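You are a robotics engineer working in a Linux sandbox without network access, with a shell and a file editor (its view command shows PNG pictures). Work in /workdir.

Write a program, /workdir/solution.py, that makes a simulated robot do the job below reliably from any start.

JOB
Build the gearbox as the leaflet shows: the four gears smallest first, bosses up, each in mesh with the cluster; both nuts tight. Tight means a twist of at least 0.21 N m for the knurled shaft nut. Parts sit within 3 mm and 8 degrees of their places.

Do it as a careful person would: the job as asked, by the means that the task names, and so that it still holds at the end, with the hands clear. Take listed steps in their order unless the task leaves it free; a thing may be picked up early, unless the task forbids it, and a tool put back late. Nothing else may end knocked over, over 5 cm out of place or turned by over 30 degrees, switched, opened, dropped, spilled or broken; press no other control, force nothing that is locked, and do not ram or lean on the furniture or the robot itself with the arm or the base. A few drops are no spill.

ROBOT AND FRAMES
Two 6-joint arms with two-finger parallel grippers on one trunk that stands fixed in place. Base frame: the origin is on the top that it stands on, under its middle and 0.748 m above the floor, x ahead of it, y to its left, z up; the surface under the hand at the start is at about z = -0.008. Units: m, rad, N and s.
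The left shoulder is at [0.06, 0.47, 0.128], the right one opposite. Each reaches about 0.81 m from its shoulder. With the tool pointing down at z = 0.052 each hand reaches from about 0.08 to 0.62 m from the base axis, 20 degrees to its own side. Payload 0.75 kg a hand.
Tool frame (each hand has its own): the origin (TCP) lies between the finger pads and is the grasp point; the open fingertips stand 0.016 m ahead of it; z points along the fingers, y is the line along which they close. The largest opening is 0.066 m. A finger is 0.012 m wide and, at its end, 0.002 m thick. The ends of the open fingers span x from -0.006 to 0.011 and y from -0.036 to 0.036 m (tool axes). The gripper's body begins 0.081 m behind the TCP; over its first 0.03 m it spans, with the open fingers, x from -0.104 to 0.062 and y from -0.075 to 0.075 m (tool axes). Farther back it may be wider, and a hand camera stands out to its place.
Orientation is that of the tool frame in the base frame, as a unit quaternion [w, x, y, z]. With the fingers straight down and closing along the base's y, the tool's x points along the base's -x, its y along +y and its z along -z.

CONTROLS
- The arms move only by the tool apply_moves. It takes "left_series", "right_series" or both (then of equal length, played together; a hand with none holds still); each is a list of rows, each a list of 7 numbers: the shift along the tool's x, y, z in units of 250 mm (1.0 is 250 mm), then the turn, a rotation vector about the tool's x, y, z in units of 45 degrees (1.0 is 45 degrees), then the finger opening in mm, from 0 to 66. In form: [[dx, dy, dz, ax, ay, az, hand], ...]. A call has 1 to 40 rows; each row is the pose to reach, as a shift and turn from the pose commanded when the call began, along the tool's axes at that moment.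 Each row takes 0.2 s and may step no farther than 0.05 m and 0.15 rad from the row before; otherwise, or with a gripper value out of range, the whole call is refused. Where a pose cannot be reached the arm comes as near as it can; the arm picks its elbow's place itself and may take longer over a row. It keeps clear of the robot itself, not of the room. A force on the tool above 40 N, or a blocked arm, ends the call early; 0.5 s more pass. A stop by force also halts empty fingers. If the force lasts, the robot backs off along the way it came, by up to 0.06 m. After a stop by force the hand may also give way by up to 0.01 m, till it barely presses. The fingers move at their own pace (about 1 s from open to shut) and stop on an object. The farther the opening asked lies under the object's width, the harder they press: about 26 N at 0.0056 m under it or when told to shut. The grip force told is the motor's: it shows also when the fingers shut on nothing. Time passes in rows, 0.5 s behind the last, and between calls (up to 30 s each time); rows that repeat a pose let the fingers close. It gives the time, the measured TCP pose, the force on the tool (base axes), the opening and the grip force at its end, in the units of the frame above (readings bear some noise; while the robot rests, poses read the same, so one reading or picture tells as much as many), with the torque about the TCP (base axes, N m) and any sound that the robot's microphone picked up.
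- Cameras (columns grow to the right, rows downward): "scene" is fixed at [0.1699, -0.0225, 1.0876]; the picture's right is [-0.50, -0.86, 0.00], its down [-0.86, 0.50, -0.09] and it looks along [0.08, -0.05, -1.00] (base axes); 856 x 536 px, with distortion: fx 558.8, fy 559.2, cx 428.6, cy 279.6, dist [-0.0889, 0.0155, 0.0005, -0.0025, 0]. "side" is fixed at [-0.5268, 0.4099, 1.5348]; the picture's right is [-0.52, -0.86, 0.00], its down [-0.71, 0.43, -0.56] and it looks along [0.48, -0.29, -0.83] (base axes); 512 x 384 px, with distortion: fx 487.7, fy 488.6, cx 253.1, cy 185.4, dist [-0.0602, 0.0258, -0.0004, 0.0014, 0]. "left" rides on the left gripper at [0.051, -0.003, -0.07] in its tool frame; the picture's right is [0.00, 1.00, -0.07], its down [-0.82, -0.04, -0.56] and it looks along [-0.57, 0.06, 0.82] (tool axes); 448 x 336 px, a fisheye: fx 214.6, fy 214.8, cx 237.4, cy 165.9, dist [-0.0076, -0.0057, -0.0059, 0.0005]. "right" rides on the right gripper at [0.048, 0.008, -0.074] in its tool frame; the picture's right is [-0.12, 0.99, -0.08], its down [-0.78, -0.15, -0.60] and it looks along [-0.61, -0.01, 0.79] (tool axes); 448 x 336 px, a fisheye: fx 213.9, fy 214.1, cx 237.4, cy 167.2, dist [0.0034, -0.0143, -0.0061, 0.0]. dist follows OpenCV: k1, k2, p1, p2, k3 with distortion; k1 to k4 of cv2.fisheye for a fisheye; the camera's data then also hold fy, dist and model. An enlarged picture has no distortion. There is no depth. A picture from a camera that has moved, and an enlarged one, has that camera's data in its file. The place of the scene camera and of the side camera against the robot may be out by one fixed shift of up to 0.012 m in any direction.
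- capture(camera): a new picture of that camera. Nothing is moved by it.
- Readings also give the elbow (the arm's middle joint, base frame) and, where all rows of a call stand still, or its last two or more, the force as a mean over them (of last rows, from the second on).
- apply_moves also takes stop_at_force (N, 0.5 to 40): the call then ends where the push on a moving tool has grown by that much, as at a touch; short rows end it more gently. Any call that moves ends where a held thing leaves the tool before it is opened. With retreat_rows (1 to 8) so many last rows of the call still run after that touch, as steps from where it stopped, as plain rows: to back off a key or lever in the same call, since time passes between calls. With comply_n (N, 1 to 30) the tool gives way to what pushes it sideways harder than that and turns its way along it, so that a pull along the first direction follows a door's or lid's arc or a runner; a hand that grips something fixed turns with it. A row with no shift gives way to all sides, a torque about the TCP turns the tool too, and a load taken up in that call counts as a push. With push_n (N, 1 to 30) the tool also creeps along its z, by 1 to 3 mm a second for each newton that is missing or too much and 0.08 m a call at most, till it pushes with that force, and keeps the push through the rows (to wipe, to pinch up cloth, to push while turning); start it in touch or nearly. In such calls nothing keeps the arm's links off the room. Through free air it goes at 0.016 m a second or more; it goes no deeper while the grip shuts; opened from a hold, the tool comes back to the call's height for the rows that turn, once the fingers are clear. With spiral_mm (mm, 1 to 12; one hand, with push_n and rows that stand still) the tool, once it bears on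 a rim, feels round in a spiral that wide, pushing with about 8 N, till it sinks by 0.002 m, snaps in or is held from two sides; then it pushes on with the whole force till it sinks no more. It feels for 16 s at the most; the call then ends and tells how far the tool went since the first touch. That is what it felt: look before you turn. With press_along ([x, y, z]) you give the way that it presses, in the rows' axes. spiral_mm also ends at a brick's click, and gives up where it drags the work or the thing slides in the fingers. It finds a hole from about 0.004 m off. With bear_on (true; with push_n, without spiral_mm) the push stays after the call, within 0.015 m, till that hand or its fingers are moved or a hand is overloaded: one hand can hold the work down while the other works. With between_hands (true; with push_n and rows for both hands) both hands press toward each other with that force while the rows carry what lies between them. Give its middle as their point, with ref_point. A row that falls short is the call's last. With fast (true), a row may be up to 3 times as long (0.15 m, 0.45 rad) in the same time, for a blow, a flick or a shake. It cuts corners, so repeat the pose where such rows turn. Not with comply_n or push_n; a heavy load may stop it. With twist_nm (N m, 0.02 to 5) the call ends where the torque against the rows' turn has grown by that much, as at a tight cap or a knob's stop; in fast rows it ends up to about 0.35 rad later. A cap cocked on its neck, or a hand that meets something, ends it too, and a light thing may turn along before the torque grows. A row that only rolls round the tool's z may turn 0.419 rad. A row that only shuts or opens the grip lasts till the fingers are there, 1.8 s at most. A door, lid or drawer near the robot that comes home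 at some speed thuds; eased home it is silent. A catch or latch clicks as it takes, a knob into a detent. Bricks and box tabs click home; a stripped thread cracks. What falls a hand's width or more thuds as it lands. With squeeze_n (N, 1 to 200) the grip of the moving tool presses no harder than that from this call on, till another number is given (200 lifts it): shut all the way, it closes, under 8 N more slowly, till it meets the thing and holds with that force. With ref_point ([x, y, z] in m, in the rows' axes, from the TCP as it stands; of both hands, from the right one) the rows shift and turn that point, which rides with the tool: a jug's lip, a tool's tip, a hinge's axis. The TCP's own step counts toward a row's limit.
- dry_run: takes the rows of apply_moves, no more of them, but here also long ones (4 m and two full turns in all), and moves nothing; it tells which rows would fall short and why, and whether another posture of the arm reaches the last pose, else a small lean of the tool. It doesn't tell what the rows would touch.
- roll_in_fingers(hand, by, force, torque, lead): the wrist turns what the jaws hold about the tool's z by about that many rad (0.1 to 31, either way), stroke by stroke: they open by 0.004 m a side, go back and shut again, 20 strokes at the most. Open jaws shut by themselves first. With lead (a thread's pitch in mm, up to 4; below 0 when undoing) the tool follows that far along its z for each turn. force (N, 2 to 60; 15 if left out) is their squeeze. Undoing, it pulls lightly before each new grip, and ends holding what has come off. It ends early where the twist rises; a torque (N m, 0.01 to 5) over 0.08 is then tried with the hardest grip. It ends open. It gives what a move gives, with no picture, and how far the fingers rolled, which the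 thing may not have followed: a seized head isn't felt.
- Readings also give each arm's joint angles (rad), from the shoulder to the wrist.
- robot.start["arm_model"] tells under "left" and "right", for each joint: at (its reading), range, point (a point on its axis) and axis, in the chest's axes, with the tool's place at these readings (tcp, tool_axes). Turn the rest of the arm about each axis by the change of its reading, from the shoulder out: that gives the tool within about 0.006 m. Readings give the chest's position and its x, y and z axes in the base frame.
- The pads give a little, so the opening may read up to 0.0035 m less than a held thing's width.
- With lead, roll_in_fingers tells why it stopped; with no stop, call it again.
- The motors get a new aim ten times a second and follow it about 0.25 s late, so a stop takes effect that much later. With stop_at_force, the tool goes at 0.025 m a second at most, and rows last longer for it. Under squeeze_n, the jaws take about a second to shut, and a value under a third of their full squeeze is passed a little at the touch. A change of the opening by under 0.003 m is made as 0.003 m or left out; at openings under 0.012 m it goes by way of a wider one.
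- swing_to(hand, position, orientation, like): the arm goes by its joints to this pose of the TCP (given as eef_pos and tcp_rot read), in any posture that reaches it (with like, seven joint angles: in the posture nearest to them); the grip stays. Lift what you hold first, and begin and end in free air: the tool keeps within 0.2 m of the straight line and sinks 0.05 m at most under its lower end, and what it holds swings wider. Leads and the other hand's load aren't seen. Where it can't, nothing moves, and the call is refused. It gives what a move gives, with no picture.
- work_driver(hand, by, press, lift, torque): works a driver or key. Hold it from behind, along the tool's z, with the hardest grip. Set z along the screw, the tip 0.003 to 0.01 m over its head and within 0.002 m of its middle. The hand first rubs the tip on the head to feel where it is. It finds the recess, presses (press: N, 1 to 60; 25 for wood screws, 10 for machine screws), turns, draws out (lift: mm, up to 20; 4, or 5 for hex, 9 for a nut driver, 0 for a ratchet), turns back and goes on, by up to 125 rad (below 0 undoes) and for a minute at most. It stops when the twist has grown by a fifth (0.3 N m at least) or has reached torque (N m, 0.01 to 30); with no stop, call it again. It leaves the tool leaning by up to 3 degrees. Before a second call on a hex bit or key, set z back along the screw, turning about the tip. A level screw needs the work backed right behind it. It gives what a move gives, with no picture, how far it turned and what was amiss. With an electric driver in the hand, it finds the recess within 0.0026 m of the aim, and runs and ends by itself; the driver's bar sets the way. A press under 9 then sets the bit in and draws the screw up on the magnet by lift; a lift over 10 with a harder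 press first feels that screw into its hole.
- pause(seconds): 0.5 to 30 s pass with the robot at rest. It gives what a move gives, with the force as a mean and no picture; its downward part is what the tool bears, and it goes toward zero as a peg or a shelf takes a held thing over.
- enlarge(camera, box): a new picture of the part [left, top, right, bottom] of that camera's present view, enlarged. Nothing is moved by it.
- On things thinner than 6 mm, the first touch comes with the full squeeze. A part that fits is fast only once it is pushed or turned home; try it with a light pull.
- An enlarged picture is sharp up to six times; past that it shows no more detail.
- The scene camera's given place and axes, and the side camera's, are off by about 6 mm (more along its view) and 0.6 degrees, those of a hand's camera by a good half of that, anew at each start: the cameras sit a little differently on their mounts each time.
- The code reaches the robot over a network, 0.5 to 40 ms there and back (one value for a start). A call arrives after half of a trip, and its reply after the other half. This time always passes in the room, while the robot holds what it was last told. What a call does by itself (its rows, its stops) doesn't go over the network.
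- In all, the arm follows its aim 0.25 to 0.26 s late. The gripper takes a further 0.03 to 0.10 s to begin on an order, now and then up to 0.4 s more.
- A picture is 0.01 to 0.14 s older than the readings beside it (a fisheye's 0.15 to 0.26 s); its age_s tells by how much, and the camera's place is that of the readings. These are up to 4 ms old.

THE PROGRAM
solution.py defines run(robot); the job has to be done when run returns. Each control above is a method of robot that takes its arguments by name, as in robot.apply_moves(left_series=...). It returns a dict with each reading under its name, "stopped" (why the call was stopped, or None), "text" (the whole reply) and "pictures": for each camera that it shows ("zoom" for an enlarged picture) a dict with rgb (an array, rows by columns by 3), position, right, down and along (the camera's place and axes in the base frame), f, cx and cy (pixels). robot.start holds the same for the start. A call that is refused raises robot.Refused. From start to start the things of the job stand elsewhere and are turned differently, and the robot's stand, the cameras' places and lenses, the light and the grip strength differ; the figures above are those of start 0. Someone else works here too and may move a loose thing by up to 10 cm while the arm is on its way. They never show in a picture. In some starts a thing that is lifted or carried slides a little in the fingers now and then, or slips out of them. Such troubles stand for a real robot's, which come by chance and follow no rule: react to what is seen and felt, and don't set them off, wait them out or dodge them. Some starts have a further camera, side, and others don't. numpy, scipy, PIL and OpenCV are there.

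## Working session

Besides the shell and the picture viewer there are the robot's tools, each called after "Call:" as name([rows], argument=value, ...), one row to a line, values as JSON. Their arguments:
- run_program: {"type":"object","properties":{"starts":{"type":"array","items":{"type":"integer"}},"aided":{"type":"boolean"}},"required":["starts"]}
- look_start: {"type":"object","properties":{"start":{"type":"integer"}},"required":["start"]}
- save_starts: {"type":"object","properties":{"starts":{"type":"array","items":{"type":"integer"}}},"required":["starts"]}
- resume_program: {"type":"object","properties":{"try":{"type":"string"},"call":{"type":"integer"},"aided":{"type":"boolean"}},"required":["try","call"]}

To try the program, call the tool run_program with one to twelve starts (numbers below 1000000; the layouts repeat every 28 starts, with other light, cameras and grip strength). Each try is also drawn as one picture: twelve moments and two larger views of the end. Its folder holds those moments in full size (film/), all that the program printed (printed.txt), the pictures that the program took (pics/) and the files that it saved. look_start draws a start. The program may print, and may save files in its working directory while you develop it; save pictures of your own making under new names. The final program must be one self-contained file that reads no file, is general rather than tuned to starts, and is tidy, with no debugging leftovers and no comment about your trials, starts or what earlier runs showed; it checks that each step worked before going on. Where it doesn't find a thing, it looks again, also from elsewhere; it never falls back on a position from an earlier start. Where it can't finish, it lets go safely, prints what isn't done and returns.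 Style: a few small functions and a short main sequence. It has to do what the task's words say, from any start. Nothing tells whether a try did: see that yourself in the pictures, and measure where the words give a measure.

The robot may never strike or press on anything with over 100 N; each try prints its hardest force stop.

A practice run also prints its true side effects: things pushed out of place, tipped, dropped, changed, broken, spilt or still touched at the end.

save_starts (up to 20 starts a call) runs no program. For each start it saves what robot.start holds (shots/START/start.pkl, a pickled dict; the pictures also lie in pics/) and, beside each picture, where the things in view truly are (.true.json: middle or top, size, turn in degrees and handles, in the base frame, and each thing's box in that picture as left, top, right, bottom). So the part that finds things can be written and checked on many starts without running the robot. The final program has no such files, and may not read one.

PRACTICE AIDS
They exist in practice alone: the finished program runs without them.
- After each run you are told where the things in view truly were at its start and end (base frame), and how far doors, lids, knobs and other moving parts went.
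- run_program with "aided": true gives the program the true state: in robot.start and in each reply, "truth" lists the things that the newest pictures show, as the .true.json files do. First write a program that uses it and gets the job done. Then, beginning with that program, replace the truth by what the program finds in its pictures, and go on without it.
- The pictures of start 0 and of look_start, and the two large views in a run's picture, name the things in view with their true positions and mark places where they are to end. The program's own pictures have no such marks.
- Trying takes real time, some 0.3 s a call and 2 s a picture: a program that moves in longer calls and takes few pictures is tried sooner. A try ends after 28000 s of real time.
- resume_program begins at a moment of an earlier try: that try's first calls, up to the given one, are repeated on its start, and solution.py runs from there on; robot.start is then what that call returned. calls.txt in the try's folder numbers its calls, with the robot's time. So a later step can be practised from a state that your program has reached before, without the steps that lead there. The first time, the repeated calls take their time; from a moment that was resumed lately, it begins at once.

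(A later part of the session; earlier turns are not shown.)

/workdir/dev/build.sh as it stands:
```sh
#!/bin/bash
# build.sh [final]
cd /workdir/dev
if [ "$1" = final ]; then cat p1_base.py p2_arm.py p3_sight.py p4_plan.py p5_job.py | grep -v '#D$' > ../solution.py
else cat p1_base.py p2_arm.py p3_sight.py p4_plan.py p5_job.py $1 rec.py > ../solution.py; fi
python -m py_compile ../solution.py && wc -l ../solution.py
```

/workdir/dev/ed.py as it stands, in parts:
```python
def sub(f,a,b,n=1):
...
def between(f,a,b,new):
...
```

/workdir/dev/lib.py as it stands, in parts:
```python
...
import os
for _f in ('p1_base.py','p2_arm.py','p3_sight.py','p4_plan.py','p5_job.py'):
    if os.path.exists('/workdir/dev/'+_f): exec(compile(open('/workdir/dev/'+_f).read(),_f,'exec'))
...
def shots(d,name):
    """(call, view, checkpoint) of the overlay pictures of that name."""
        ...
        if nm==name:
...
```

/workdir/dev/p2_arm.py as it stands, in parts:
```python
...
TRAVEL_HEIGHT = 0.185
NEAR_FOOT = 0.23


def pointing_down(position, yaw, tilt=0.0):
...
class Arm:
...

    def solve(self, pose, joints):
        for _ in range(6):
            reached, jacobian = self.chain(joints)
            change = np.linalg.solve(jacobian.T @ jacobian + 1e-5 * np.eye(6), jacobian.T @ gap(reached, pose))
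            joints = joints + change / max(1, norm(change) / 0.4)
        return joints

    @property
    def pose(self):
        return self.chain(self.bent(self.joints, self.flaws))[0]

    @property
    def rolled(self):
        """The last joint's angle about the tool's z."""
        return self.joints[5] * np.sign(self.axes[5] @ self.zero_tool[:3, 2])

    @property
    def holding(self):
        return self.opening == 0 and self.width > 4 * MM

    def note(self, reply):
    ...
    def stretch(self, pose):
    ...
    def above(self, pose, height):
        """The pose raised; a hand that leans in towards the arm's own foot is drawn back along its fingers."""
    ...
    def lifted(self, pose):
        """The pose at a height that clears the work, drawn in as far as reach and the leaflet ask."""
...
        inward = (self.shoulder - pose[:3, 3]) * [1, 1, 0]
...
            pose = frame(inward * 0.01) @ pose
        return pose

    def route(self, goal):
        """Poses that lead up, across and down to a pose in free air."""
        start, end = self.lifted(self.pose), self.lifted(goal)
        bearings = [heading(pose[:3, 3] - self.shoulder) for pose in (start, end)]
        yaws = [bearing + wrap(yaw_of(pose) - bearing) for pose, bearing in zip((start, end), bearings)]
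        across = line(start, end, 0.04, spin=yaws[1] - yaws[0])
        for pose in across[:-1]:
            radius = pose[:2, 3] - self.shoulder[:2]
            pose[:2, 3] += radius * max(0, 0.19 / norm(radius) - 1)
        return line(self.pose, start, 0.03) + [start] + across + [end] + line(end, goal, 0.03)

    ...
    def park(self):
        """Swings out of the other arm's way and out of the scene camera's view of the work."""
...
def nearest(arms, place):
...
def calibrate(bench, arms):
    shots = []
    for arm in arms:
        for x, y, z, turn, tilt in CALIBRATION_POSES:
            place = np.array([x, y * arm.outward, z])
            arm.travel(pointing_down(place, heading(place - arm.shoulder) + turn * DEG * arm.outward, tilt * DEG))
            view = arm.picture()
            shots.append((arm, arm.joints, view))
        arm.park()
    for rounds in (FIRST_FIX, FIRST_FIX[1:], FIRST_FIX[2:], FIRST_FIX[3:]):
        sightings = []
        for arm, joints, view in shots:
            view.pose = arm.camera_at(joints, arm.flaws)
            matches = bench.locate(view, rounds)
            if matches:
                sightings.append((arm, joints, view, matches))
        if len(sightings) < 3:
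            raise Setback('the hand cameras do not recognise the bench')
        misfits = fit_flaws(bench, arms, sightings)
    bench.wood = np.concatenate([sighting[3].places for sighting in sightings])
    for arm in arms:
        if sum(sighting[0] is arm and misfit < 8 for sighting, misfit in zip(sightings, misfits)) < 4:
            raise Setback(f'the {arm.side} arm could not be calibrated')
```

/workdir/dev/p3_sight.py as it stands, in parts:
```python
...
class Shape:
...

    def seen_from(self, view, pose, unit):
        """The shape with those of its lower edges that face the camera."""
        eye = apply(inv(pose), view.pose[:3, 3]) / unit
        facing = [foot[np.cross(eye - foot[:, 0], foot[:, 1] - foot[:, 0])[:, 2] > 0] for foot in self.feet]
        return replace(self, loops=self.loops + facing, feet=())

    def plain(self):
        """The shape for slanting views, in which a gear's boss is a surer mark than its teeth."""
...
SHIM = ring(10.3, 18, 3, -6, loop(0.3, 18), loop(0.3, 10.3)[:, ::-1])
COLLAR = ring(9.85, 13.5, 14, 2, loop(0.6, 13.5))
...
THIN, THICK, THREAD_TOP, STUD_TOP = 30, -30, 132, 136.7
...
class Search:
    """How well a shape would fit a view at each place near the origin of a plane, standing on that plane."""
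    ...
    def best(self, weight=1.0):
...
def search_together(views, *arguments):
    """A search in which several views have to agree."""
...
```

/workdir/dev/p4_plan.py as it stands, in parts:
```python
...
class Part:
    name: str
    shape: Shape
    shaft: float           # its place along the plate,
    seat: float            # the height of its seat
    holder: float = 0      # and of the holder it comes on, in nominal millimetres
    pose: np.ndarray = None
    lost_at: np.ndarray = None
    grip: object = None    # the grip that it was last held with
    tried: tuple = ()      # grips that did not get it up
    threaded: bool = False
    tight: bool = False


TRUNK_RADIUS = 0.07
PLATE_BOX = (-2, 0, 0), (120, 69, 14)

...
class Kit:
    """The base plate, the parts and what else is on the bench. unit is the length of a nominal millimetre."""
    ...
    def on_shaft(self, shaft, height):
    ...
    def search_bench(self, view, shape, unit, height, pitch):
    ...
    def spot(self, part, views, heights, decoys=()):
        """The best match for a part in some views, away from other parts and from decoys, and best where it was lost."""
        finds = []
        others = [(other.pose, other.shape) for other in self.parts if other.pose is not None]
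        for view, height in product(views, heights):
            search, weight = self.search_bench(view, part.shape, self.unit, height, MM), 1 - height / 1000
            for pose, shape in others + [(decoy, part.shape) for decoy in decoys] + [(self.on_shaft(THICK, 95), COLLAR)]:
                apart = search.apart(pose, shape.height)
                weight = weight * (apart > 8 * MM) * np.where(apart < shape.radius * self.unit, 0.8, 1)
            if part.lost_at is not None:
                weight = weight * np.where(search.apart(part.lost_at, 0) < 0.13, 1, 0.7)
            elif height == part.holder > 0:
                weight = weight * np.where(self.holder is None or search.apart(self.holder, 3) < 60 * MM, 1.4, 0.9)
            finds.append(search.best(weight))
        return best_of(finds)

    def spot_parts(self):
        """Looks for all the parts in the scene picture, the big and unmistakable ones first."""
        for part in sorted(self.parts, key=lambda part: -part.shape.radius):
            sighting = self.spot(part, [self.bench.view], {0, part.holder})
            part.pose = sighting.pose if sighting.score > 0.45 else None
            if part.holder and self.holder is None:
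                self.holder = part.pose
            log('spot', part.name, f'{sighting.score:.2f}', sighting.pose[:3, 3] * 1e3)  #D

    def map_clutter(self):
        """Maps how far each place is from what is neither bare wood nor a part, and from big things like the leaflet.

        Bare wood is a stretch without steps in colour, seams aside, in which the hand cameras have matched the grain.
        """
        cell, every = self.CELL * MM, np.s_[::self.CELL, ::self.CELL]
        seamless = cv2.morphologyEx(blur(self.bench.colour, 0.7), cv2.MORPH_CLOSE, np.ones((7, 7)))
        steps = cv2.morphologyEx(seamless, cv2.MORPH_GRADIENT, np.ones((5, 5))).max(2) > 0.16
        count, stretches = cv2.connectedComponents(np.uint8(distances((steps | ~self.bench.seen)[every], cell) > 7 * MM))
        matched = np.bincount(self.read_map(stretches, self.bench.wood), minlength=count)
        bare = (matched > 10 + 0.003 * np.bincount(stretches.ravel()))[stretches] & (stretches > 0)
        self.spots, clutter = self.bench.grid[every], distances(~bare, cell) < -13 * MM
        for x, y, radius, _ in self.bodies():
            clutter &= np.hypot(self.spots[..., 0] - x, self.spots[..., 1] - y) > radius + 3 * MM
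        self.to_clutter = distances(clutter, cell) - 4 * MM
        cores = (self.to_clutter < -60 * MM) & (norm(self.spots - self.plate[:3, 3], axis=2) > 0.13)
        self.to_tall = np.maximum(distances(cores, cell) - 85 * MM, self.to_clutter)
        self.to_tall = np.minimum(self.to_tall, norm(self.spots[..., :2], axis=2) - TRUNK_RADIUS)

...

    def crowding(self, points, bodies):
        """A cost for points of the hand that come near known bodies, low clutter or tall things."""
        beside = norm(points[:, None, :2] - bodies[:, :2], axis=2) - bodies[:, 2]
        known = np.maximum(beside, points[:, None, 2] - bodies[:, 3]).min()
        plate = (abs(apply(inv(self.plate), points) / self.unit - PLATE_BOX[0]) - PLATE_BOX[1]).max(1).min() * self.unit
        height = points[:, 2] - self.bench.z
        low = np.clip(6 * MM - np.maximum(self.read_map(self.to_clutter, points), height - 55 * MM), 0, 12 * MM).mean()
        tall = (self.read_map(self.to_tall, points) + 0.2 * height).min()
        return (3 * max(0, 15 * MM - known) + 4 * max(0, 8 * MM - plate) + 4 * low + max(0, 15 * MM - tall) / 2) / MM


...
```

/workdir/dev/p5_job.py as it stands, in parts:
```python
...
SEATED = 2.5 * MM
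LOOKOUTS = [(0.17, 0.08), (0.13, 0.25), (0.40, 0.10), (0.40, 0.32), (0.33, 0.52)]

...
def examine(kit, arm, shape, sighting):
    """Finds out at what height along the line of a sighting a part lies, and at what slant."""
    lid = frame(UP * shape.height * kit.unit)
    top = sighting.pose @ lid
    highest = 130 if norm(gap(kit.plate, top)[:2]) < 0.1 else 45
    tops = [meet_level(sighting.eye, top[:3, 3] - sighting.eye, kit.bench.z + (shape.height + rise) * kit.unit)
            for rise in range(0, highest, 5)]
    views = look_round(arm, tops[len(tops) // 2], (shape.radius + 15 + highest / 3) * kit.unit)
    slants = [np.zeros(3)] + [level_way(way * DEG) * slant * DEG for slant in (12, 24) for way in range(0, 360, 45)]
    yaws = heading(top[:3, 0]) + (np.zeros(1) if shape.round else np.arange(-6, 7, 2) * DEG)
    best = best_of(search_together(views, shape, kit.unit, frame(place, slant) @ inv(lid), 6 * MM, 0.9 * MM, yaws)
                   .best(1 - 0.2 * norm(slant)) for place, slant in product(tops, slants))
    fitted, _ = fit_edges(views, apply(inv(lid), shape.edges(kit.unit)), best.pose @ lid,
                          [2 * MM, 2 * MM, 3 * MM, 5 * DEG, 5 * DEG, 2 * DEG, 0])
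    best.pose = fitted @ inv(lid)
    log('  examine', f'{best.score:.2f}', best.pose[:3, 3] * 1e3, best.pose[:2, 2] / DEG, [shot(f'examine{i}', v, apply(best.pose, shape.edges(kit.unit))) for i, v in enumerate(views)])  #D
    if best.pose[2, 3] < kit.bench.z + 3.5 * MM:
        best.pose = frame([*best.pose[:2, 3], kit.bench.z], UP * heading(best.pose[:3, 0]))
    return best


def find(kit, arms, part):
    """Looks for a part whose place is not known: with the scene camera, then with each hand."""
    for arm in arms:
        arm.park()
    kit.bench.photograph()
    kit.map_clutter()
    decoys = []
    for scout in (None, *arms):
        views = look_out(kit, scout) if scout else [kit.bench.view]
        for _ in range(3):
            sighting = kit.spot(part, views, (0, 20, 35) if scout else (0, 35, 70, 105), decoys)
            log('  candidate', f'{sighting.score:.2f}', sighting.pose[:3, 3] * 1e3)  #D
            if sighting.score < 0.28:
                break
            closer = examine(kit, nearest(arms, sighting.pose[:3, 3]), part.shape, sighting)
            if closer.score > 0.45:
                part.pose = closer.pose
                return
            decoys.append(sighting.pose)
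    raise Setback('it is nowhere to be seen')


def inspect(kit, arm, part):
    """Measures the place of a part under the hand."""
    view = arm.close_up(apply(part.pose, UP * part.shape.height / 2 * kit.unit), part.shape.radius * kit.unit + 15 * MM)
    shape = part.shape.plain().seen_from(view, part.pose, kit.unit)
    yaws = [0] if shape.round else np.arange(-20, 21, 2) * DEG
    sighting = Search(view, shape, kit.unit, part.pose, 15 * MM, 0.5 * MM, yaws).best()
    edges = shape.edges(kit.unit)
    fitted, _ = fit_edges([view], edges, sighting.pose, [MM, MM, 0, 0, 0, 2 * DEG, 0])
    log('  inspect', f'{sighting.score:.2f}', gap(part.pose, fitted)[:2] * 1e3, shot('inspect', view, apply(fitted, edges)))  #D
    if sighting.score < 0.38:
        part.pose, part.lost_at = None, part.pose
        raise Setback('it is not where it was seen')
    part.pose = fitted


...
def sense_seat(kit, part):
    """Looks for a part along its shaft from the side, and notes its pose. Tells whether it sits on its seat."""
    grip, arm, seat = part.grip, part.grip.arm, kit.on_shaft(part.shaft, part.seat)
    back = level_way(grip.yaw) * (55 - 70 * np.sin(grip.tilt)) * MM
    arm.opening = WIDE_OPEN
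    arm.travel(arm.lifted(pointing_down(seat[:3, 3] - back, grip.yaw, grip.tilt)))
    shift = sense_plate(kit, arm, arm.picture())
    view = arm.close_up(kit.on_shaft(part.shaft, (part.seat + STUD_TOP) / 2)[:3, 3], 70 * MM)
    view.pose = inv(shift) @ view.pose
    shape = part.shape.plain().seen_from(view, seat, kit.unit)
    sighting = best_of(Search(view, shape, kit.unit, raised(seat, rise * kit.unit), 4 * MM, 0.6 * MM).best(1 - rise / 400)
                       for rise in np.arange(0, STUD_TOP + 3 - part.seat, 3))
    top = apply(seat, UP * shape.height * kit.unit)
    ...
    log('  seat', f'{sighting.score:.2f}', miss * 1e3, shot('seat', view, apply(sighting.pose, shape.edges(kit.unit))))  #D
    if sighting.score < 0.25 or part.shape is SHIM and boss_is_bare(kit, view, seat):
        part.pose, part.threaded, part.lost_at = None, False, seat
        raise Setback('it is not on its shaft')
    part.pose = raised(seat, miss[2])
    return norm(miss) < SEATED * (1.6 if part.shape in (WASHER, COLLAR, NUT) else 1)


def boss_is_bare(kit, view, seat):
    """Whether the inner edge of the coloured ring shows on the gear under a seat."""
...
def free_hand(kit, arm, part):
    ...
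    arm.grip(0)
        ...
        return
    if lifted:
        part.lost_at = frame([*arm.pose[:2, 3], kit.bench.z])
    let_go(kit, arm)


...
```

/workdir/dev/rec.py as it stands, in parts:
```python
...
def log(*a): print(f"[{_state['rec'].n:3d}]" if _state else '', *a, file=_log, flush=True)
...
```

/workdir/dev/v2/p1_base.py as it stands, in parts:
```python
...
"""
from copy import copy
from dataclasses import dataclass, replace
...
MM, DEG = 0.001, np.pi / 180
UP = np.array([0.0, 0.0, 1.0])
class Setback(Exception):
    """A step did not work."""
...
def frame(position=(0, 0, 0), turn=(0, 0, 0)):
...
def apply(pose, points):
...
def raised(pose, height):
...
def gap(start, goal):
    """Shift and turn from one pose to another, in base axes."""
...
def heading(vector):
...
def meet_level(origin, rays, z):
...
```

```bash
cd /workdir/dev; ./L 024_start39 0 175 140 | grep -v "descend\|hop\|calibration" | head -60; echo; grep -h END ../runs/024*/log.txt | awk '{print $(NF-1)}' | tr '\n' ' '; grep -H "SETBACK" ../runs/024_start{38,41,61,85,91}/log.txt | cut -c13-170
```

```text
[ 55] plate 0.590345 [201.6 -16.3  -5.8] 83.72598036871045 0.0009492131674581481
[ 64] shafts [38. 12.] 0.961 0.947 [201.  -15.2  -5.1] [-0.   0.5  0.7  0.   0.  -0.1]
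[ 64] spot bridge 0.86 [322.  -40.   -5.8]
[ 64] spot largest gear 0.81 [ 221.  -246.    -5.8]
[ 64] spot large gear 0.82 [ 337.  -319.    -5.8]
[ 64] spot gear cluster 0.72 [ 68.  231.   -5.8]
[ 64] spot small gear 0.83 [  94.  -233.    -5.8]
[ 64] spot smallest gear 0.77 [344.  177.   -5.8]
[ 64] spot black shim 1.07 [219.  280.   27.3]
[ 64] spot bronze washer 1.14 [184.  248.   27.3]
[ 64] spot first nut 0.88 [92.  11.  -5.8]
[ 64] spot second nut 0.80 [223.  332.   -5.8]
[ 64] spot spacer collar 0.89 [ 244.  -361.    -5.8]
[ 64] ===== bronze washer 154.7
[ 64] plan bronze washer 12 (2 10) left [   0.     0.  -120.8  -72.5] None
[ 69]   inspect 0.34 [1.7 9.6] 
[ 69] SETBACK it is not where it was seen [array([181.7, 246. ,  82.8])]
[ 79]   candidate 0.84 [181.  253.   -5.8]
[ 88]   examine 0.74 [182.5 251.    5.3] [ 3.2 -0.4] ['', '', '']
[ 88] plan bronze washer 14 (4 10) left [  0.    0.   44.2 -72.5] None
[ 91]   inspect 0.69 [-0.8  0.9] 
[ 94]   at grip [ 0.8  1.2 -1.1]
[ 99]   held 0.33 w -0.9 [ 3.8  0.9 -3.3] 
[101]   plate [ 0.5 -1.   0.5] 
[103]   sink 98 [ -0.2  -2.2 110.7] caught
[105]   sink 92 [  0.9  -1.3 108.2] caught
[107]   sink 90 [  1.5  -2.1 101.5] caught
[109]   sink 83 [ 0.9 -1.4 92.1] caught
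[111]   sink 74 [ 1.   0.2 74.3] 
[112]   sink 56 [ 0.5 -0.1 56.8] 
[113]   sink 39 [-0.2 -0.  38.9] 
[114]   sink 27 [-0.3  1.2 26. ] 
[119]   plate [ 0.7 -0.9  1.1] 
[121]   seat 0.22 [ -1.8  -0.6 -10.4] 
[121] SETBACK it is not on its shaft [array([186.5,  66. , 176.4])]
[131]   candidate 0.37 [629.   89.   -5.8]
[140]   examine 0.09 [622.7  82.9  -1.1] [-4.2  5.9] ['', '', '']
[140]   candidate 0.35 [370.  503.   -5.8]
[149]   examine 0.30 [368.1 493.1  32.9] [ 20.4 -16.1] ['', '', '']
[149]   candidate 0.35 [300.  -52.   60.5]
[159]   examine 0.42 [298.6 -56.2   5.5] [-1.1 -5.4] ['', '', '']
[175]   candidate 0.43 [233.  329.   13.1]

451 420 459 423 459 471 417 start61/log.txt:[ 98] SETBACK it is not where it was seen [array([418.4, -66.5,  65.7])]
start85/log.txt:[289] SETBACK stopped in row 5 (right hand): the held thing left the tool; the comma [array([ 380.5, -332.8,   65.8])]
```

```bash
cd /workdir/dev; sed -n '/= gear cluster/,$p' ../runs/024_start42/log.txt | cut -c1-170| head -20; echo; grep spot ../runs/024_start103/log.txt | tr '\n' ' '; sed -n '/= spacer/,$p' ../runs/024_start103/log.txt | grep -v descend | cut -c1-140| head -24
```

```text
[201] ===== gear cluster 372.6
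[201] plan gear cluster 8 (3 4) right [10.   0.  66.7 73.6] None
[204]   inspect 0.83 [-0.2  0.4] 
[206]    descend 0 [1.6 0.5 5.1]
[208]    descend 1 [-0.8  1.6 -0.3]
[210]    descend 2 [0.9 0.7 3.2]
[212]    descend 3 [0.3 2.  1.9]
[214]    descend 4 [-0.5 -0.1 -1.9]
[215]    descend 0 [ 0.5 -0.7  0. ]
[215]   at grip [ 0.5 -0.6  0.1]
[218]    .. apply_moves {'stopped': 'stopped in row 12 (right hand): the held thing left the tool; the commanded pose is now the measured one'}
[218] SETBACK stopped in row 12 (right hand): the held thing left the tool; the comm [array([ 274.8, -116.1,  246.7])]
[231]   candidate 0.47 [  47.  -323.   -10.1]
[232]    .. apply_moves {'right hand out of reach, approached as far as the arm can': 'row 20 (row 20: joint 5 at its end (1 is at the shoulder); short by 0.04 m and 0.03
[232] SETBACK a pose is out of reach [array([  71.4, -421. ,  198.1])]
[233]    .. apply_moves {'right hand out of reach, approached as far as the arm can': 'row 3 (row 3: joint 5 at its end (1 is at the shoulder); short by 0.038 m and 0.017
[233] SETBACK a pose is out of reach [array([  71.2, -420.6,  198.1])]
[234]    .. apply_moves {'right hand out of reach, approached as far as the arm can': 'row 3 (row 3: joint 5 at its end (1 is at the shoulder); short by 0.037 m and 0.017
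[234] SETBACK a pose is out of reach [array([  71.9, -420.7,  198.1])]
[235]    .. apply_moves {'right hand out of reach, approached as far as the arm can': 'row 3 (row 3: joint 5 at its end (1 is at the shoulder); short by 0.038 m and 0.017

[ 64] spot bridge 0.85 [355.   87.   -9.1] [ 64] spot largest gear 0.39 [  76.  -316.    -9.1] [ 64] spot large gear 0.62 [  79.  -316.    -9.1] [ 64] spot gear cluster 0.66 [270.    5.   -9.1] [ 64] spot small gear 0.67 [454.  184.   -9.1] [ 64] spot smallest gear 0.78 [ 301.  -362.    -9.1] [ 64] spot black shim 0.85 [261.  128.   23.6] [ 64] spot bronze washer 0.87 [267.  175.   23.6] [ 64] spot first nut 0.85 [ 130.  -191.    -9.1] [ 64] spot second nut 0.48 [ 174.  -352.    -9.1] [ 64] spot spacer collar 0.43 [645.  -71.   -9.1] [ 97] ===== spacer collar 222.6
[107]   candidate 0.43 [645.  -71.   -9.1]
[116]   examine 0.07 [647.5 -73.5  -8.4] [  0.2 -11.9] ['', '', '']
[116]   candidate 0.43 [632.  -31.   23.6]
[125]   examine 0.20 [626.  -31.3  24. ] [ -1.2 -13.1] ['', '', '']
[125]   candidate 0.43 [422.  349.   -9.1]
[135]   examine 0.38 [416.7 336.6  20.8] [-17.1   4. ] ['', '', '']
[150]   candidate 0.64 [421.  336.   -9.1]
[159]   examine 0.42 [410.4 337.   27.9] [4.8 2.2] ['', '', '']
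[159]   candidate 0.57 [346.  537.   23.6]
[168]   examine 0.26 [337.1 544.6  32.3] [ 16.2 -18.1] ['', '', '']
[168]   candidate 0.56 [301.  573.   -9.1]
[177]   examine 0.18 [291.  573.3  17.6] [24.6 -0.2] ['', '', '']
[193]   candidate 0.42 [ 175.  -265.    -9.1]
[202]   examine 0.37 [ 175.4 -267.8   -7.8] [ 1.6 14.7] ['', '', '']
[202]   candidate 0.42 [ 482.  -261.    -9.1]
[211]   examine 0.09 [ 474.5 -261.4    4.5] [23.9  0.2] ['', '', '']
[211]   candidate 0.41 [ 306.  -353.    -9.1]
[220]   examine 0.80 [ 302.3 -360.7   -4.7] [-3.6 -0.6] ['', '', '']
[220] plan spacer collar 85 (78 7) right [ 0.   0.   9.3 57.1] None
[223]   inspect 0.71 [-0.2 -1. ] 
[226]   at grip [-0.1 -0.3 -1.6]
[227] SETBACK it is not between the fingers [array([ 303.8, -361.4,   14.9])]
[230] plan spacer collar 87 (80 7) right [ 0.   0.  39.1 57.1] None
```

```bash
cd /workdir/dev; python - <<'E'
import glob,re,numpy as np
np.set_printoptions(precision=2,suppress=True,linewidth=200)
nums=lambda s:[float(x) for x in re.findall(r'-?\d+\.\d*',s)]
S={}
for f in sorted(glob.glob('../runs/02[134]*/log.txt')):
    D=[]; name=''
    for l in open(f):
        t=l[l.find(']')+1:].strip()
        if t.startswith('====='): name=t.split()[-2]
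        if t.startswith('descend'): D.append([int(t.split()[1])]+nums(t))
        for k in('inspect','held','seat','examine'):
            if t.startswith(k): S.setdefault((k,name),[]).append(nums(t)[0])
    D=np.array(D); r=D[D[:,0]>0]; print(f[8:-8],len(D),len(r),'first',D[D[:,0]==0,1:].mean(0),D[D[:,0]==0,1:].std(0),'retry',r[:,1:].mean(0),r[:,1:].std(0))
for k in sorted(S): print(k,len(S[k]),np.sort(S[k])[:9 if k[0]!='examine' else 30],np.median(S[k]))
E
grep -h "force on the tool" ../runs/024_start4[12]/log.txt | cut -c1-120; ./L 024_start42 120 200 | grep -B3 -A3 "force on" | cut -c1-100;  ./L 024_start41 0 900 | grep -B4 -A2 "force on" | cut -c1-100
```

```text
021_start60 34 1 first [ 0.02 -0.18 -0.23] [0.55 0.61 0.85] retry [-0.6  1.4 -0.6] [0. 0. 0.]
021_start63 40 3 first [-0.13  0.13 -0.31] [0.53 0.51 0.89] retry [ 0.43 -0.13 -0.57] [0.45 0.37 0.33]
021_start64 45 12 first [ 0.11 -0.04 -0.58] [0.85 0.78 1.16] retry [-0.17  0.38 -0.72] [0.79 0.81 2.22]
021_start75 58 22 first [-0.   -0.01 -0.27] [0.87 0.89 1.21] retry [-0.62 -0.88 -1.27] [0.72 0.8  0.85]
021_start77 56 17 first [-0.16  0.08  0.07] [0.75 0.78 1.77] retry [-0.37 -0.35 -0.45] [0.88 1.14 1.74]
023_start33 33 14 first [-0.12 -0.62 -0.42] [1.01 1.25 1.71] retry [ 0.16  0.3  -0.66] [0.87 0.95 1.6 ]
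023_start34 79 44 first [-0.54 -0.38  0.02] [1.18 1.09 1.93] retry [-0.26 -0.22 -0.97] [1.04 1.17 1.9 ]
023_start35 48 22 first [ 0.03 -0.11 -0.3 ] [1.05 0.72 0.94] retry [-0.18 -0.35 -0.89] [0.97 0.91 1.64]
023_start36 64 25 first [-0.37 -0.09 -0.21] [0.83 1.07 1.73] retry [ 0.07  0.08 -1.24] [0.65 0.77 1.97]
023_start37 50 17 first [-0.18 -0.16 -0.33] [0.97 0.76 1.58] retry [-0.21 -0.39 -0.89] [0.48 0.82 1.09]
023_start40 50 7 first [-0.08 -0.16 -0.26] [0.67 0.65 0.77] retry [ 0.09 -0.43 -1.74] [0.62 0.52 0.48]
023_start43 44 8 first [-0.32 -0.16 -0.58] [0.63 0.56 0.7 ] retry [ 0.25  0.08 -0.99] [0.51 0.64 2.7 ]
023_start47 25 6 first [-0.09 -0.18 -0.47] [0.97 0.79 0.86] retry [-0.3   0.23 -0.33] [0.54 1.12 1.63]
023_start49 67 22 first [-0.27 -0.01 -0.11] [0.77 0.84 1.31] retry [-0.24 -0.05 -0.14] [0.71 0.85 1.88]
023_start50 76 45 first [-0.2   0.16 -0.12] [1.17 1.17 1.21] retry [-0.24 -0.04 -0.39] [0.96 1.17 1.84]
023_start52 61 25 first [ 0.    0.02 -0.81] [1.12 1.19 2.02] retry [-0.05  0.05 -0.27] [0.87 0.87 1.28]
023_start57 40 12 first [-0.15  0.15 -0.38] [0.74 0.74 1.34] retry [0.07 0.18 0.05] [0.78 0.53 1.69]
024_start103 37 19 first [ 0.12 -0.15 -1.13] [1.43 0.82 1.3 ] retry [-1.26 -0.47 -2.08] [0.82 0.68 1.25]
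024_start38 55 19 first [-0.13  0.26  0.11] [0.74 0.83 1.98] retry [-0.31 -0.44 -0.25] [0.79 0.79 1.9 ]
024_start39 4 0 first [ 0.15 -0.4  -0.5 ] [0.67 0.67 0.87] retry [nan nan nan] [nan nan nan]
024_start41 56 22 first [-0.18 -0.08 -0.5 ] [0.83 0.9  1.13] retry [-0.36  0.11 -1.38] [0.94 0.72 1.27]
024_start42 20 10 first [0.37 0.09 0.26] [0.85 1.29 2.  ] retry [-0.13  0.42  0.24] [1.13 0.83 1.38]
024_start61 52 18 first [-0.15 -0.3  -0.41] [0.66 0.82 1.4 ] retry [ 0.08 -0.03  0.14] [0.67 0.7  1.64]
024_start85 55 13 first [-0.21 -0.03 -0.43] [0.96 0.9  1.2 ] retry [ 0.13  0.28 -0.41] [0.76 0.49 1.31]
024_start91 51 14 first [-0.21  0.03 -0.16] [0.78 0.62 0.89] retry [-0.11 -0.21 -0.69] [0.71 0.59 1.71]
('examine', 'bridge') 1 [0.82] 0.82
('examine', 'cluster') 3 [0.56 0.6  0.62] 0.6
('examine', 'collar') 12 [0.07 0.09 0.18 0.2  0.26 0.37 0.38 0.42 0.77 0.79 0.79 0.8 ] 0.375
('examine', 'gear') 5 [0.67 0.74 0.75 0.75 0.78] 0.75
('examine', 'nut') 1 [0.71] 0.71
('examine', 'shim') 2 [0.6  0.65] 0.625
('examine', 'washer') 7 [0.09 0.3  0.42 0.73 0.74 0.75 0.77] 0.73
('held', 'bridge') 15 [0.55 0.57 0.61 0.61 0.62 0.63 0.63 0.63 0.64] 0.63
('held', 'cluster') 21 [0.51 0.51 0.53 0.54 0.58 0.6  0.6  0.61 0.61] 0.61
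('held', 'collar') 23 [0.51 0.53 0.56 0.56 0.56 0.58 0.58 0.58 0.58] 0.59
('held', 'gear') 77 [0.63 0.64 0.65 0.65 0.66 0.66 0.66 0.67 0.67] 0.71
('held', 'nut') 29 [0.41 0.41 0.43 0.45 0.46 0.47 0.47 0.48 0.49] 0.53
('held', 'shim') 17 [0.6  0.66 0.66 0.67 0.67 0.67 0.68 0.68 0.69] 0.69
('held', 'washer') 27 [0.33 0.44 0.46 0.5  0.52 0.53 0.54 0.54 0.55] 0.58
('inspect', 'bridge') 23 [0.2  0.67 0.72 0.73 0.74 0.75 0.76 0.77 0.77] 0.79
('inspect', 'cluster') 60 [0.07 0.08 0.09 0.53 0.65 0.7  0.7  0.7  0.7 ] 0.75
('inspect', 'collar') 37 [0.1  0.1  0.16 0.65 0.66 0.66 0.68 0.68 0.69] 0.73
('inspect', 'gear') 96 [0.03 0.62 0.62 0.62 0.65 0.65 0.65 0.65 0.66] 0.73
('inspect', 'nut') 38 [0.6  0.6  0.6  0.61 0.61 0.61 0.61 0.61 0.62] 0.66
('inspect', 'shim') 20 [0.03 0.63 0.67 0.68 0.68 0.69 0.72 0.72 0.72] 0.725
('inspect', 'washer') 29 [0.34 0.61 0.62 0.64 0.66 0.66 0.66 0.67 0.68] 0.7
('seat', 'bridge') 16 [0.38 0.39 0.4  0.41 0.42 0.43 0.43 0.44 0.44] 0.44
('seat', 'cluster') 20 [0.36 0.39 0.41 0.42 0.42 0.44 0.44 0.45 0.45] 0.455
('seat', 'collar') 23 [0.39 0.4  0.4  0.41 0.41 0.41 0.42 0.42 0.42] 0.42
('seat', 'gear') 80 [0.42 0.42 0.42 0.43 0.43 0.43 0.43 0.44 0.44] 0.48
('seat', 'nut') 82 [0.12 0.6  0.61 0.62 0.63 0.64 0.64 0.65 0.67] 0.7
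('seat', 'shim') 23 [0.39 0.42 0.44 0.44 0.45 0.45 0.46 0.47 0.48] 0.5
('seat', 'washer') 31 [0.22 0.37 0.37 0.38 0.39 0.39 0.4  0.47 0.48] 0.51
[182]    .. apply_moves {'stopped': 'stopped in row 5 (right hand): the force on the tool passed its limit at 47 N (the 
[ 86]    .. apply_moves {'stopped': 'stopped in row 5 (left hand): the force on the tool passed its limit at 40 N (the r
[ 86] SETBACK stopped in row 5 (left hand): the force on the tool passed its limit a [array([ 274.4, -111.5,  142.4])]
[178]   plate [-0.3 -0.7 -1.1] 
[179]    descend 0 [-0.3 -0.3 -0.9]
[180]   sink 87 [-0.9  1.6 88.3] 
[181]   sink 70 [-0.8  1.8 73.3] 
[182]    .. apply_moves {'stopped': 'stopped in row 5 (right hand): the force on the tool passed its
[182]   sink 55 [ 0.8  2.8 72.9] caught
[183]   hop [ 1.6  0.5 72.7]<stdin>:13: RuntimeWarning: Mean of empty slice.
numpy/_core/_methods.py:136: RuntimeWarning: invalid value encountered in divide
  ret = um.true_divide(
numpy/_core/_methods.py:222: RuntimeWarning: Degrees of freedom <= 0 for slice
  ret = _var(a, axis=axis, dtype=dtype, out=out, ddof=ddof,
numpy/_core/_methods.py:180: RuntimeWarning: invalid value encountered in divide
  arrmean = um.true_divide(arrmean, div, out=arrmean,
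numpy/_core/_methods.py:211: RuntimeWarning: invalid value encountered in divide
  ret = um.true_divide(
```

```bash
cd /workdir/dev && cat > e3.py <<'E'
from ed import *
f='p2_arm.py'
sub(f,'NEAR_FOOT = 0.23\n','NEAR_FOOT = 0.23\nTURNING_CIRCLE = 0.19\n')
between(f,'        """The pose at a height that clears the work','    def route','''        """The pose at a height that clears the work, drawn in or out as far as reach and the leaflet ask."""
        pose = self.above(pose, max(0, self.bench.z + TRAVEL_HEIGHT + self.hanging - pose[2, 3]))
        inward = (self.shoulder - pose[:3, 3]) * [1, 1, 0]
        while self.stretch(pose) > 0.96 or pose[0, 3] > 0.44:
            pose = frame(inward * 0.01) @ pose
        return frame(inward * min(0, 1 - TURNING_CIRCLE / norm(inward))) @ pose

''')
sub(f,'''            radius = pose[:2, 3] - self.shoulder[:2]
            pose[:2, 3] += radius * max(0, 0.19 / norm(radius) - 1)
''','''            beside = pose[1, 3] - self.shoulder[1]
            if abs(beside) < TURNING_CIRCLE:
                pose[0, 3] = max(pose[0, 3], self.shoulder[0] + np.sqrt(TURNING_CIRCLE ** 2 - beside ** 2))
''')
sub(f,'"""Poses that lead up, across and down to a pose in free air."""','"""Poses that lead up, across, in front of the shoulder, and down to a pose in free air."""')
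f='p4_plan.py'
sub(f,'''    tight: bool = False
''','''    tight: bool = False

    def lose(self):
        self.pose, self.lost_at, self.threaded = None, self.pose, False
''')
between(f,'''        """The best match for a part in some views''','            if part.lost_at is not None','''        """The best match for a part in some views: not on a decoy or a sure part, and best near where it was lost."""
        finds = []
        taken = [(other.pose, other.shape, 0.8 * (other.shape.small and not other.threaded))
                 for other in self.parts if other.pose is not None]
        taken += [(self.on_shaft(THICK, 95), COLLAR, 0)] + [(decoy, part.shape, 0) for decoy in decoys]
        for view, height in product(views, heights):
            search, weight = self.search_bench(view, part.shape, self.unit, height, MM), 1 - height / 1000
            for pose, shape, doubt in taken:
                apart = search.apart(pose, shape.height)
                weight = weight * np.select([apart < 10 * MM, apart < shape.radius * self.unit], [0.8 * doubt, 0.8], 1)
''')
sub(f,'key=lambda part: -part.shape.radius)','key=lambda part: -round(part.shape.radius))')
sub(f,'sighting.score > 0.45 else None','sighting.score > 0.52 else None')
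sub('p3_sight.py','''    def seen_from(''','''    @property
    def small(self):
        """Small parts are plain rings, which can be taken for each other or for a gear's boss."""
        return self.radius < 19

    def seen_from(''')
f='p5_job.py'
sub(f,'(0.33, 0.52)]','(0.30, 0.50), (0.19, 0.63)]')
sub(f,'''def find(kit''','''def mistaken(kit, views, shape, pose):
    """Whether another kind of part, on the bench or its holder, explains better what was taken for a small one."""
    eye, top, fits = views[0].pose[:3, 3], apply(pose, UP * shape.height * kit.unit), [(0.45, shape)]
    if not shape.small or kit.to_plate(top * [1, 1, 0] + UP * kit.bench.z) < 0:
        return False
    for rival, height in {(part.shape, height) for part in kit.parts for height in (0, part.holder)}:
        place = meet_level(eye, top - eye, kit.bench.z + (height + rival.height) * kit.unit)
        if abs(place[2] - top[2]) < 6 * MM:
            plane = frame(place - UP * rival.height * kit.unit)
            fits.append((search_together(views, rival.plain(), kit.unit, plane, 3 * MM, 0.4 * MM).best().score, rival))
    log('  rivals', [f'{s.radius}:{x:.2f}' for x, s in fits[1:]])  #D
    return max(fits, key=lambda fit: fit[0])[1] is not shape


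def find(kit''')
sub(f,'''        best.pose = frame([*best.pose[:2, 3], kit.bench.z], UP * heading(best.pose[:3, 0]))
    return best
''','''        best.pose = frame([*best.pose[:2, 3], kit.bench.z], UP * heading(best.pose[:3, 0]))
    return best.pose if best.score > 0.47 and not mistaken(kit, views, shape, best.pose) else None
''')
sub(f,'''"""Finds out at what height along the line of a sighting a part lies, and at what slant."""''','''"""The pose of a part, at some height along the line of a sighting and at some slant; None if it is not there."""''')
between(f,'            closer = examine(','            decoys.append','''            part.pose = examine(kit, nearest(arms, sighting.pose[:3, 3]), part.shape, sighting)
            if part.pose is not None:
                return kit.claim(part)
''')
sub('p4_plan.py','''    def map_clutter(''','''    def claim(self, part):
        """Any other loose part that was thought to lie where this one does has to be looked for again."""
        for other in self.parts:
            loose = other is not part and other.pose is not None and not other.threaded
            if loose and norm(gap(other.pose, part.pose)[:2]) < 15 * MM:
                other.pose = None

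    def map_clutter(''')
sub(f,'''    if sighting.score < 0.38:
        part.pose, part.lost_at = None, part.pose
''','''    if sighting.score < 0.44 or mistaken(kit, [view], part.shape, fitted):
        part.lose()
''')
sub(f,'''    if sighting.score < 0.25 or part.shape is SHIM and boss_is_bare(kit, view, seat):
        part.pose, part.threaded, part.lost_at = None, False, seat
        raise Setback('it is not on its shaft')
    part.pose = raised(seat, miss[2])
''','''    part.pose = raised(seat, miss[2])
    if sighting.score < 0.25 or part.shape is SHIM and boss_is_bare(kit, view, seat):
        part.lose()
        raise Setback('it is not on its shaft')
''')
sub(f,'''    if lifted:
        part.lost_at = frame([*arm.pose[:2, 3], kit.bench.z])
''','''    if not part.threaded:
        part.pose, part.lost_at = None, frame([*arm.pose[:2, 3], kit.bench.z])
''')
f='p4_plan.py'
sub(f,'''        plate = (abs(apply(inv(self.plate), points) / self.unit - PLATE_BOX[0]) - PLATE_BOX[1]).max(1).min() * self.unit
        height = points[:, 2] - self.bench.z
''','''        plate, height = self.to_plate(points), points[:, 2] - self.bench.z
''')
sub(f,'''    def crowding(''','''    def to_plate(self, points):
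        return (abs(apply(inv(self.plate), points) / self.unit - PLATE_MIDDLE) - PLATE_HALF).max(-1).min() * self.unit

    def crowding(''')
sub(f,'PLATE_BOX = ','PLATE_MIDDLE, PLATE_HALF = ')
f='p5_job.py'
sub(f,'''    for arm in arms:
        arm.park()
    log('END\'''','''    for arm in arms * 3:
        with suppress(Setback, robot.Refused):
            arm.park()
    log('END\'''')
sub('p1_base.py','from copy import copy','from contextlib import suppress\nfrom copy import copy')
E
python e3.py; python undef.py | grep -v "unused local"; cat > q14.py <<'E'
from lib import *
import re
res={}
def log(*a): res.setdefault(key,[]).append(dict(x.split(':') for x in a[1]))
for d in sorted(glob.glob('/workdir/runs/02[34]*')):
    d=d.split('/')[-1]
    for n,v,s in shots(d,'inspect'):
        if not re.search('nut|collar|washer|shim',s[1]): continue
        class B: z=s[3]['z']
        K=Kit(B); K.__dict__.update(s[2]); i=[p.name for p in K.parts].index(s[1]); p=K.parts[i]; p.pose=s[4][i]['pose']
        if p.pose is None: continue
        si=Search(v,p.shape.seen_from(v,p.pose,K.unit),K.unit,p.pose,15*MM,.5*MM).best()
        if si.score>.44:
            key=s[1].split()[-1]
            if mistaken(K,[v],p.shape,si.pose): print('MISTAKEN',d,n,res[key][-1])
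for k,L in res.items():
    for r in L[0]: x=[float(l[r]) for l in L if r in l]; print(k,r,len(x),min(x),max(x))
E
python q14.py | grep -v pics
```

```text
unused globals {'run'}
  rivals ['14:0.76', '18:0.30']
  rivals ['39:0.38', '43:0.38', '51:0.02', '13.8:0.32', '47:0.38', '50:0.38', '13.5:0.75']
  rivals ['14:0.74', '18:0.25']
  rivals ['14:0.31', '18:0.72']
  rivals ['43:0.23', '51:0.03', '13.8:0.64', '50:0.23', '39:0.23', '47:0.23', '13.5:0.28']
  rivals ['51:0.02', '47:0.20', '13.8:0.65', '43:0.20', '50:0.20', '39:0.20', '13.5:0.28']
  rivals ['14:0.71', '18:0.29']
  rivals ['47:0.41', '51:0.05', '39:0.41', '13.8:0.41', '50:0.41', '43:0.41', '13.5:0.85']
  rivals ['14:0.70', '18:0.26']
  rivals ['14:0.33', '18:0.73']
  rivals ['47:0.20', '51:0.02', '39:0.20', '43:0.20', '13.8:0.61', '50:0.20', '13.5:0.22']
  rivals ['43:0.21', '50:0.21', '51:0.02', '39:0.21', '13.8:0.70', '47:0.21', '13.5:0.27']
  rivals ['14:0.79', '18:0.28']
  rivals ['39:0.42', '50:0.42', '51:0.03', '43:0.42', '13.8:0.49', '47:0.42', '13.5:0.76']
  rivals ['14:0.32', '18:0.71']
  rivals ['43:0.19', '50:0.19', '51:0.00', '39:0.19', '13.8:0.64', '47:0.19', '13.5:0.27']
  rivals ['43:0.23', '51:0.01', '39:0.23', '50:0.23', '13.8:0.63', '47:0.23', '13.5:0.27']
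  rivals ['14:0.78', '18:0.28']
  rivals ['43:0.44', '39:0.44', '51:0.05', '47:0.44', '13.8:0.53', '50:0.44', '13.5:0.75']
  rivals ['14:0.35', '18:0.74']
  rivals ['43:0.19', '51:0.03', '39:0.19', '47:0.19', '13.8:0.61', '50:0.19', '13.5:0.26']
  rivals ['47:0.22', '51:0.02', '50:0.22', '13.5:0.25', '13.8:0.62', '43:0.22', '39:0.22']
  rivals ['14:0.79', '18:0.32']
  rivals ['39:0.48', '47:0.48', '51:0.03', '50:0.48', '13.8:0.56', '43:0.48', '13.5:0.87']
  rivals ['14:0.31', '18:0.72']
  rivals ['39:0.17', '50:0.17', '51:0.02', '43:0.17', '13.8:0.64', '47:0.17', '13.5:0.25']
  rivals ['43:0.21', '51:0.02', '47:0.21', '13.8:0.61', '50:0.21', '39:0.21', '13.5:0.25']
  rivals ['14:0.73', '18:0.23']
  rivals ['43:0.46', '51:0.03', '47:0.46', '13.5:0.88', '13.8:0.50', '50:0.46', '39:0.46']
  rivals ['14:0.70', '18:0.29']
  rivals ['43:0.44', '51:0.01', '47:0.44', '13.8:0.43', '50:0.44', '39:0.44', '13.5:0.86']
  rivals ['14:0.34', '18:0.74']
  rivals ['43:0.19', '51:0.02', '47:0.19', '13.5:0.24', '13.8:0.63', '50:0.19', '39:0.19']
  rivals ['43:0.26', '51:0.03', '47:0.26', '13.8:0.70', '50:0.26', '39:0.26', '13.5:0.30']
  rivals ['14:0.76', '18:0.26']
  rivals ['43:0.37', '51:0.02', '47:0.37', '13.8:0.33', '50:0.37', '39:0.37', '13.5:0.69']
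  rivals ['14:0.32', '18:0.79']
  rivals ['43:0.20', '51:0.03', '47:0.20', '13.5:0.29', '13.8:0.64', '50:0.20', '39:0.20']
  rivals ['51:0.03', '39:0.21', '50:0.21', '43:0.21', '13.8:0.64', '47:0.21', '13.5:0.25']
  rivals ['14:0.70', '18:0.27']
  rivals ['39:0.42', '51:0.06', '43:0.42', '13.8:0.46', '47:0.42', '50:0.42', '13.5:0.82']
  rivals ['39:0.42', '51:0.04', '50:0.42', '13.8:0.45', '43:0.42', '47:0.42', '13.5:0.77']
  rivals ['14:0.32', '18:0.73']
  rivals ['39:0.22', '51:0.04', '50:0.22', '13.8:0.69', '43:0.22', '47:0.22', '13.5:0.29']
  rivals ['47:0.21', '51:0.06', '50:0.21', '13.8:0.67', '39:0.21', '43:0.21', '13.5:0.30']
  rivals ['14:0.68', '18:0.24']
  rivals ['39:0.44', '51:0.02', '47:0.44', '13.8:0.40', '50:0.44', '43:0.44', '13.5:0.79']
  rivals ['14:0.35', '18:0.74']
  rivals ['14:0.74', '18:0.25']
  rivals ['14:0.82', '18:0.32']
  rivals ['39:0.36', '51:0.01', '47:0.36', '13.8:0.31', '50:0.36', '43:0.36', '13.5:0.77']
  rivals ['14:0.36', '18:0.76']
  rivals ['51:0.03', '47:0.18', '13.8:0.63', '39:0.18', '50:0.18', '43:0.18', '13.5:0.27']
  rivals ['51:0.04', '47:0.22', '13.8:0.66', '43:0.22', '39:0.22', '50:0.22', '13.5:0.29']
  rivals ['14:0.72', '18:0.26']
  rivals ['51:0.01', '47:0.47', '13.8:0.38', '39:0.47', '43:0.47', '50:0.47', '13.5:0.72']
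  rivals ['14:0.33', '18:0.76']
  rivals ['51:0.01', '47:0.19', '13.8:0.63', '43:0.19', '39:0.19', '50:0.19', '13.5:0.27']
  rivals ['51:0.00', '47:0.25', '13.8:0.63', '39:0.25', '43:0.25', '50:0.25', '13.5:0.26']
  rivals ['14:0.69', '18:0.26']
  rivals ['51:0.01', '47:0.42', '13.8:0.44', '39:0.42', '43:0.42', '50:0.42', '13.5:0.84']
  rivals ['14:0.78', '18:0.32']
  rivals ['14:0.34', '18:0.75']
  rivals ['51:0.03', '50:0.22', '13.8:0.65', '47:0.22', '43:0.22', '39:0.22', '13.5:0.28']
  rivals ['51:0.03', '50:0.23', '43:0.23', '13.8:0.62', '39:0.23', '47:0.23', '13.5:0.27']
  rivals ['14:0.71', '18:0.33']
  rivals ['51:0.02', '50:0.45', '43:0.45', '13.8:0.46', '39:0.45', '47:0.45', '13.5:0.81']
  rivals ['14:0.39', '18:0.78']
  rivals ['51:0.00', '50:0.21', '43:0.21', '13.8:0.69', '39:0.21', '47:0.21', '13.5:0.28']
  rivals ['47:0.23', '43:0.23', '51:0.04', '39:0.23', '13.8:0.68', '50:0.23', '13.5:0.29']
  rivals ['14:0.77', '18:0.32']
  rivals ['51:0.04', '47:0.45', '13.8:0.46', '39:0.45', '50:0.45', '43:0.45', '13.5:0.85']
  rivals ['14:0.34', '18:0.74']
  rivals ['51:0.03', '47:0.19', '39:0.19', '13.8:0.69', '50:0.19', '43:0.19', '13.5:0.25']
  rivals ['51:0.01', '47:0.20', '13.8:0.60', '39:0.20', '50:0.20', '43:0.20', '13.5:0.24']
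```

```bash
cd /workdir/dev && ./build.sh
```

```text
1504 ../solution.py
```

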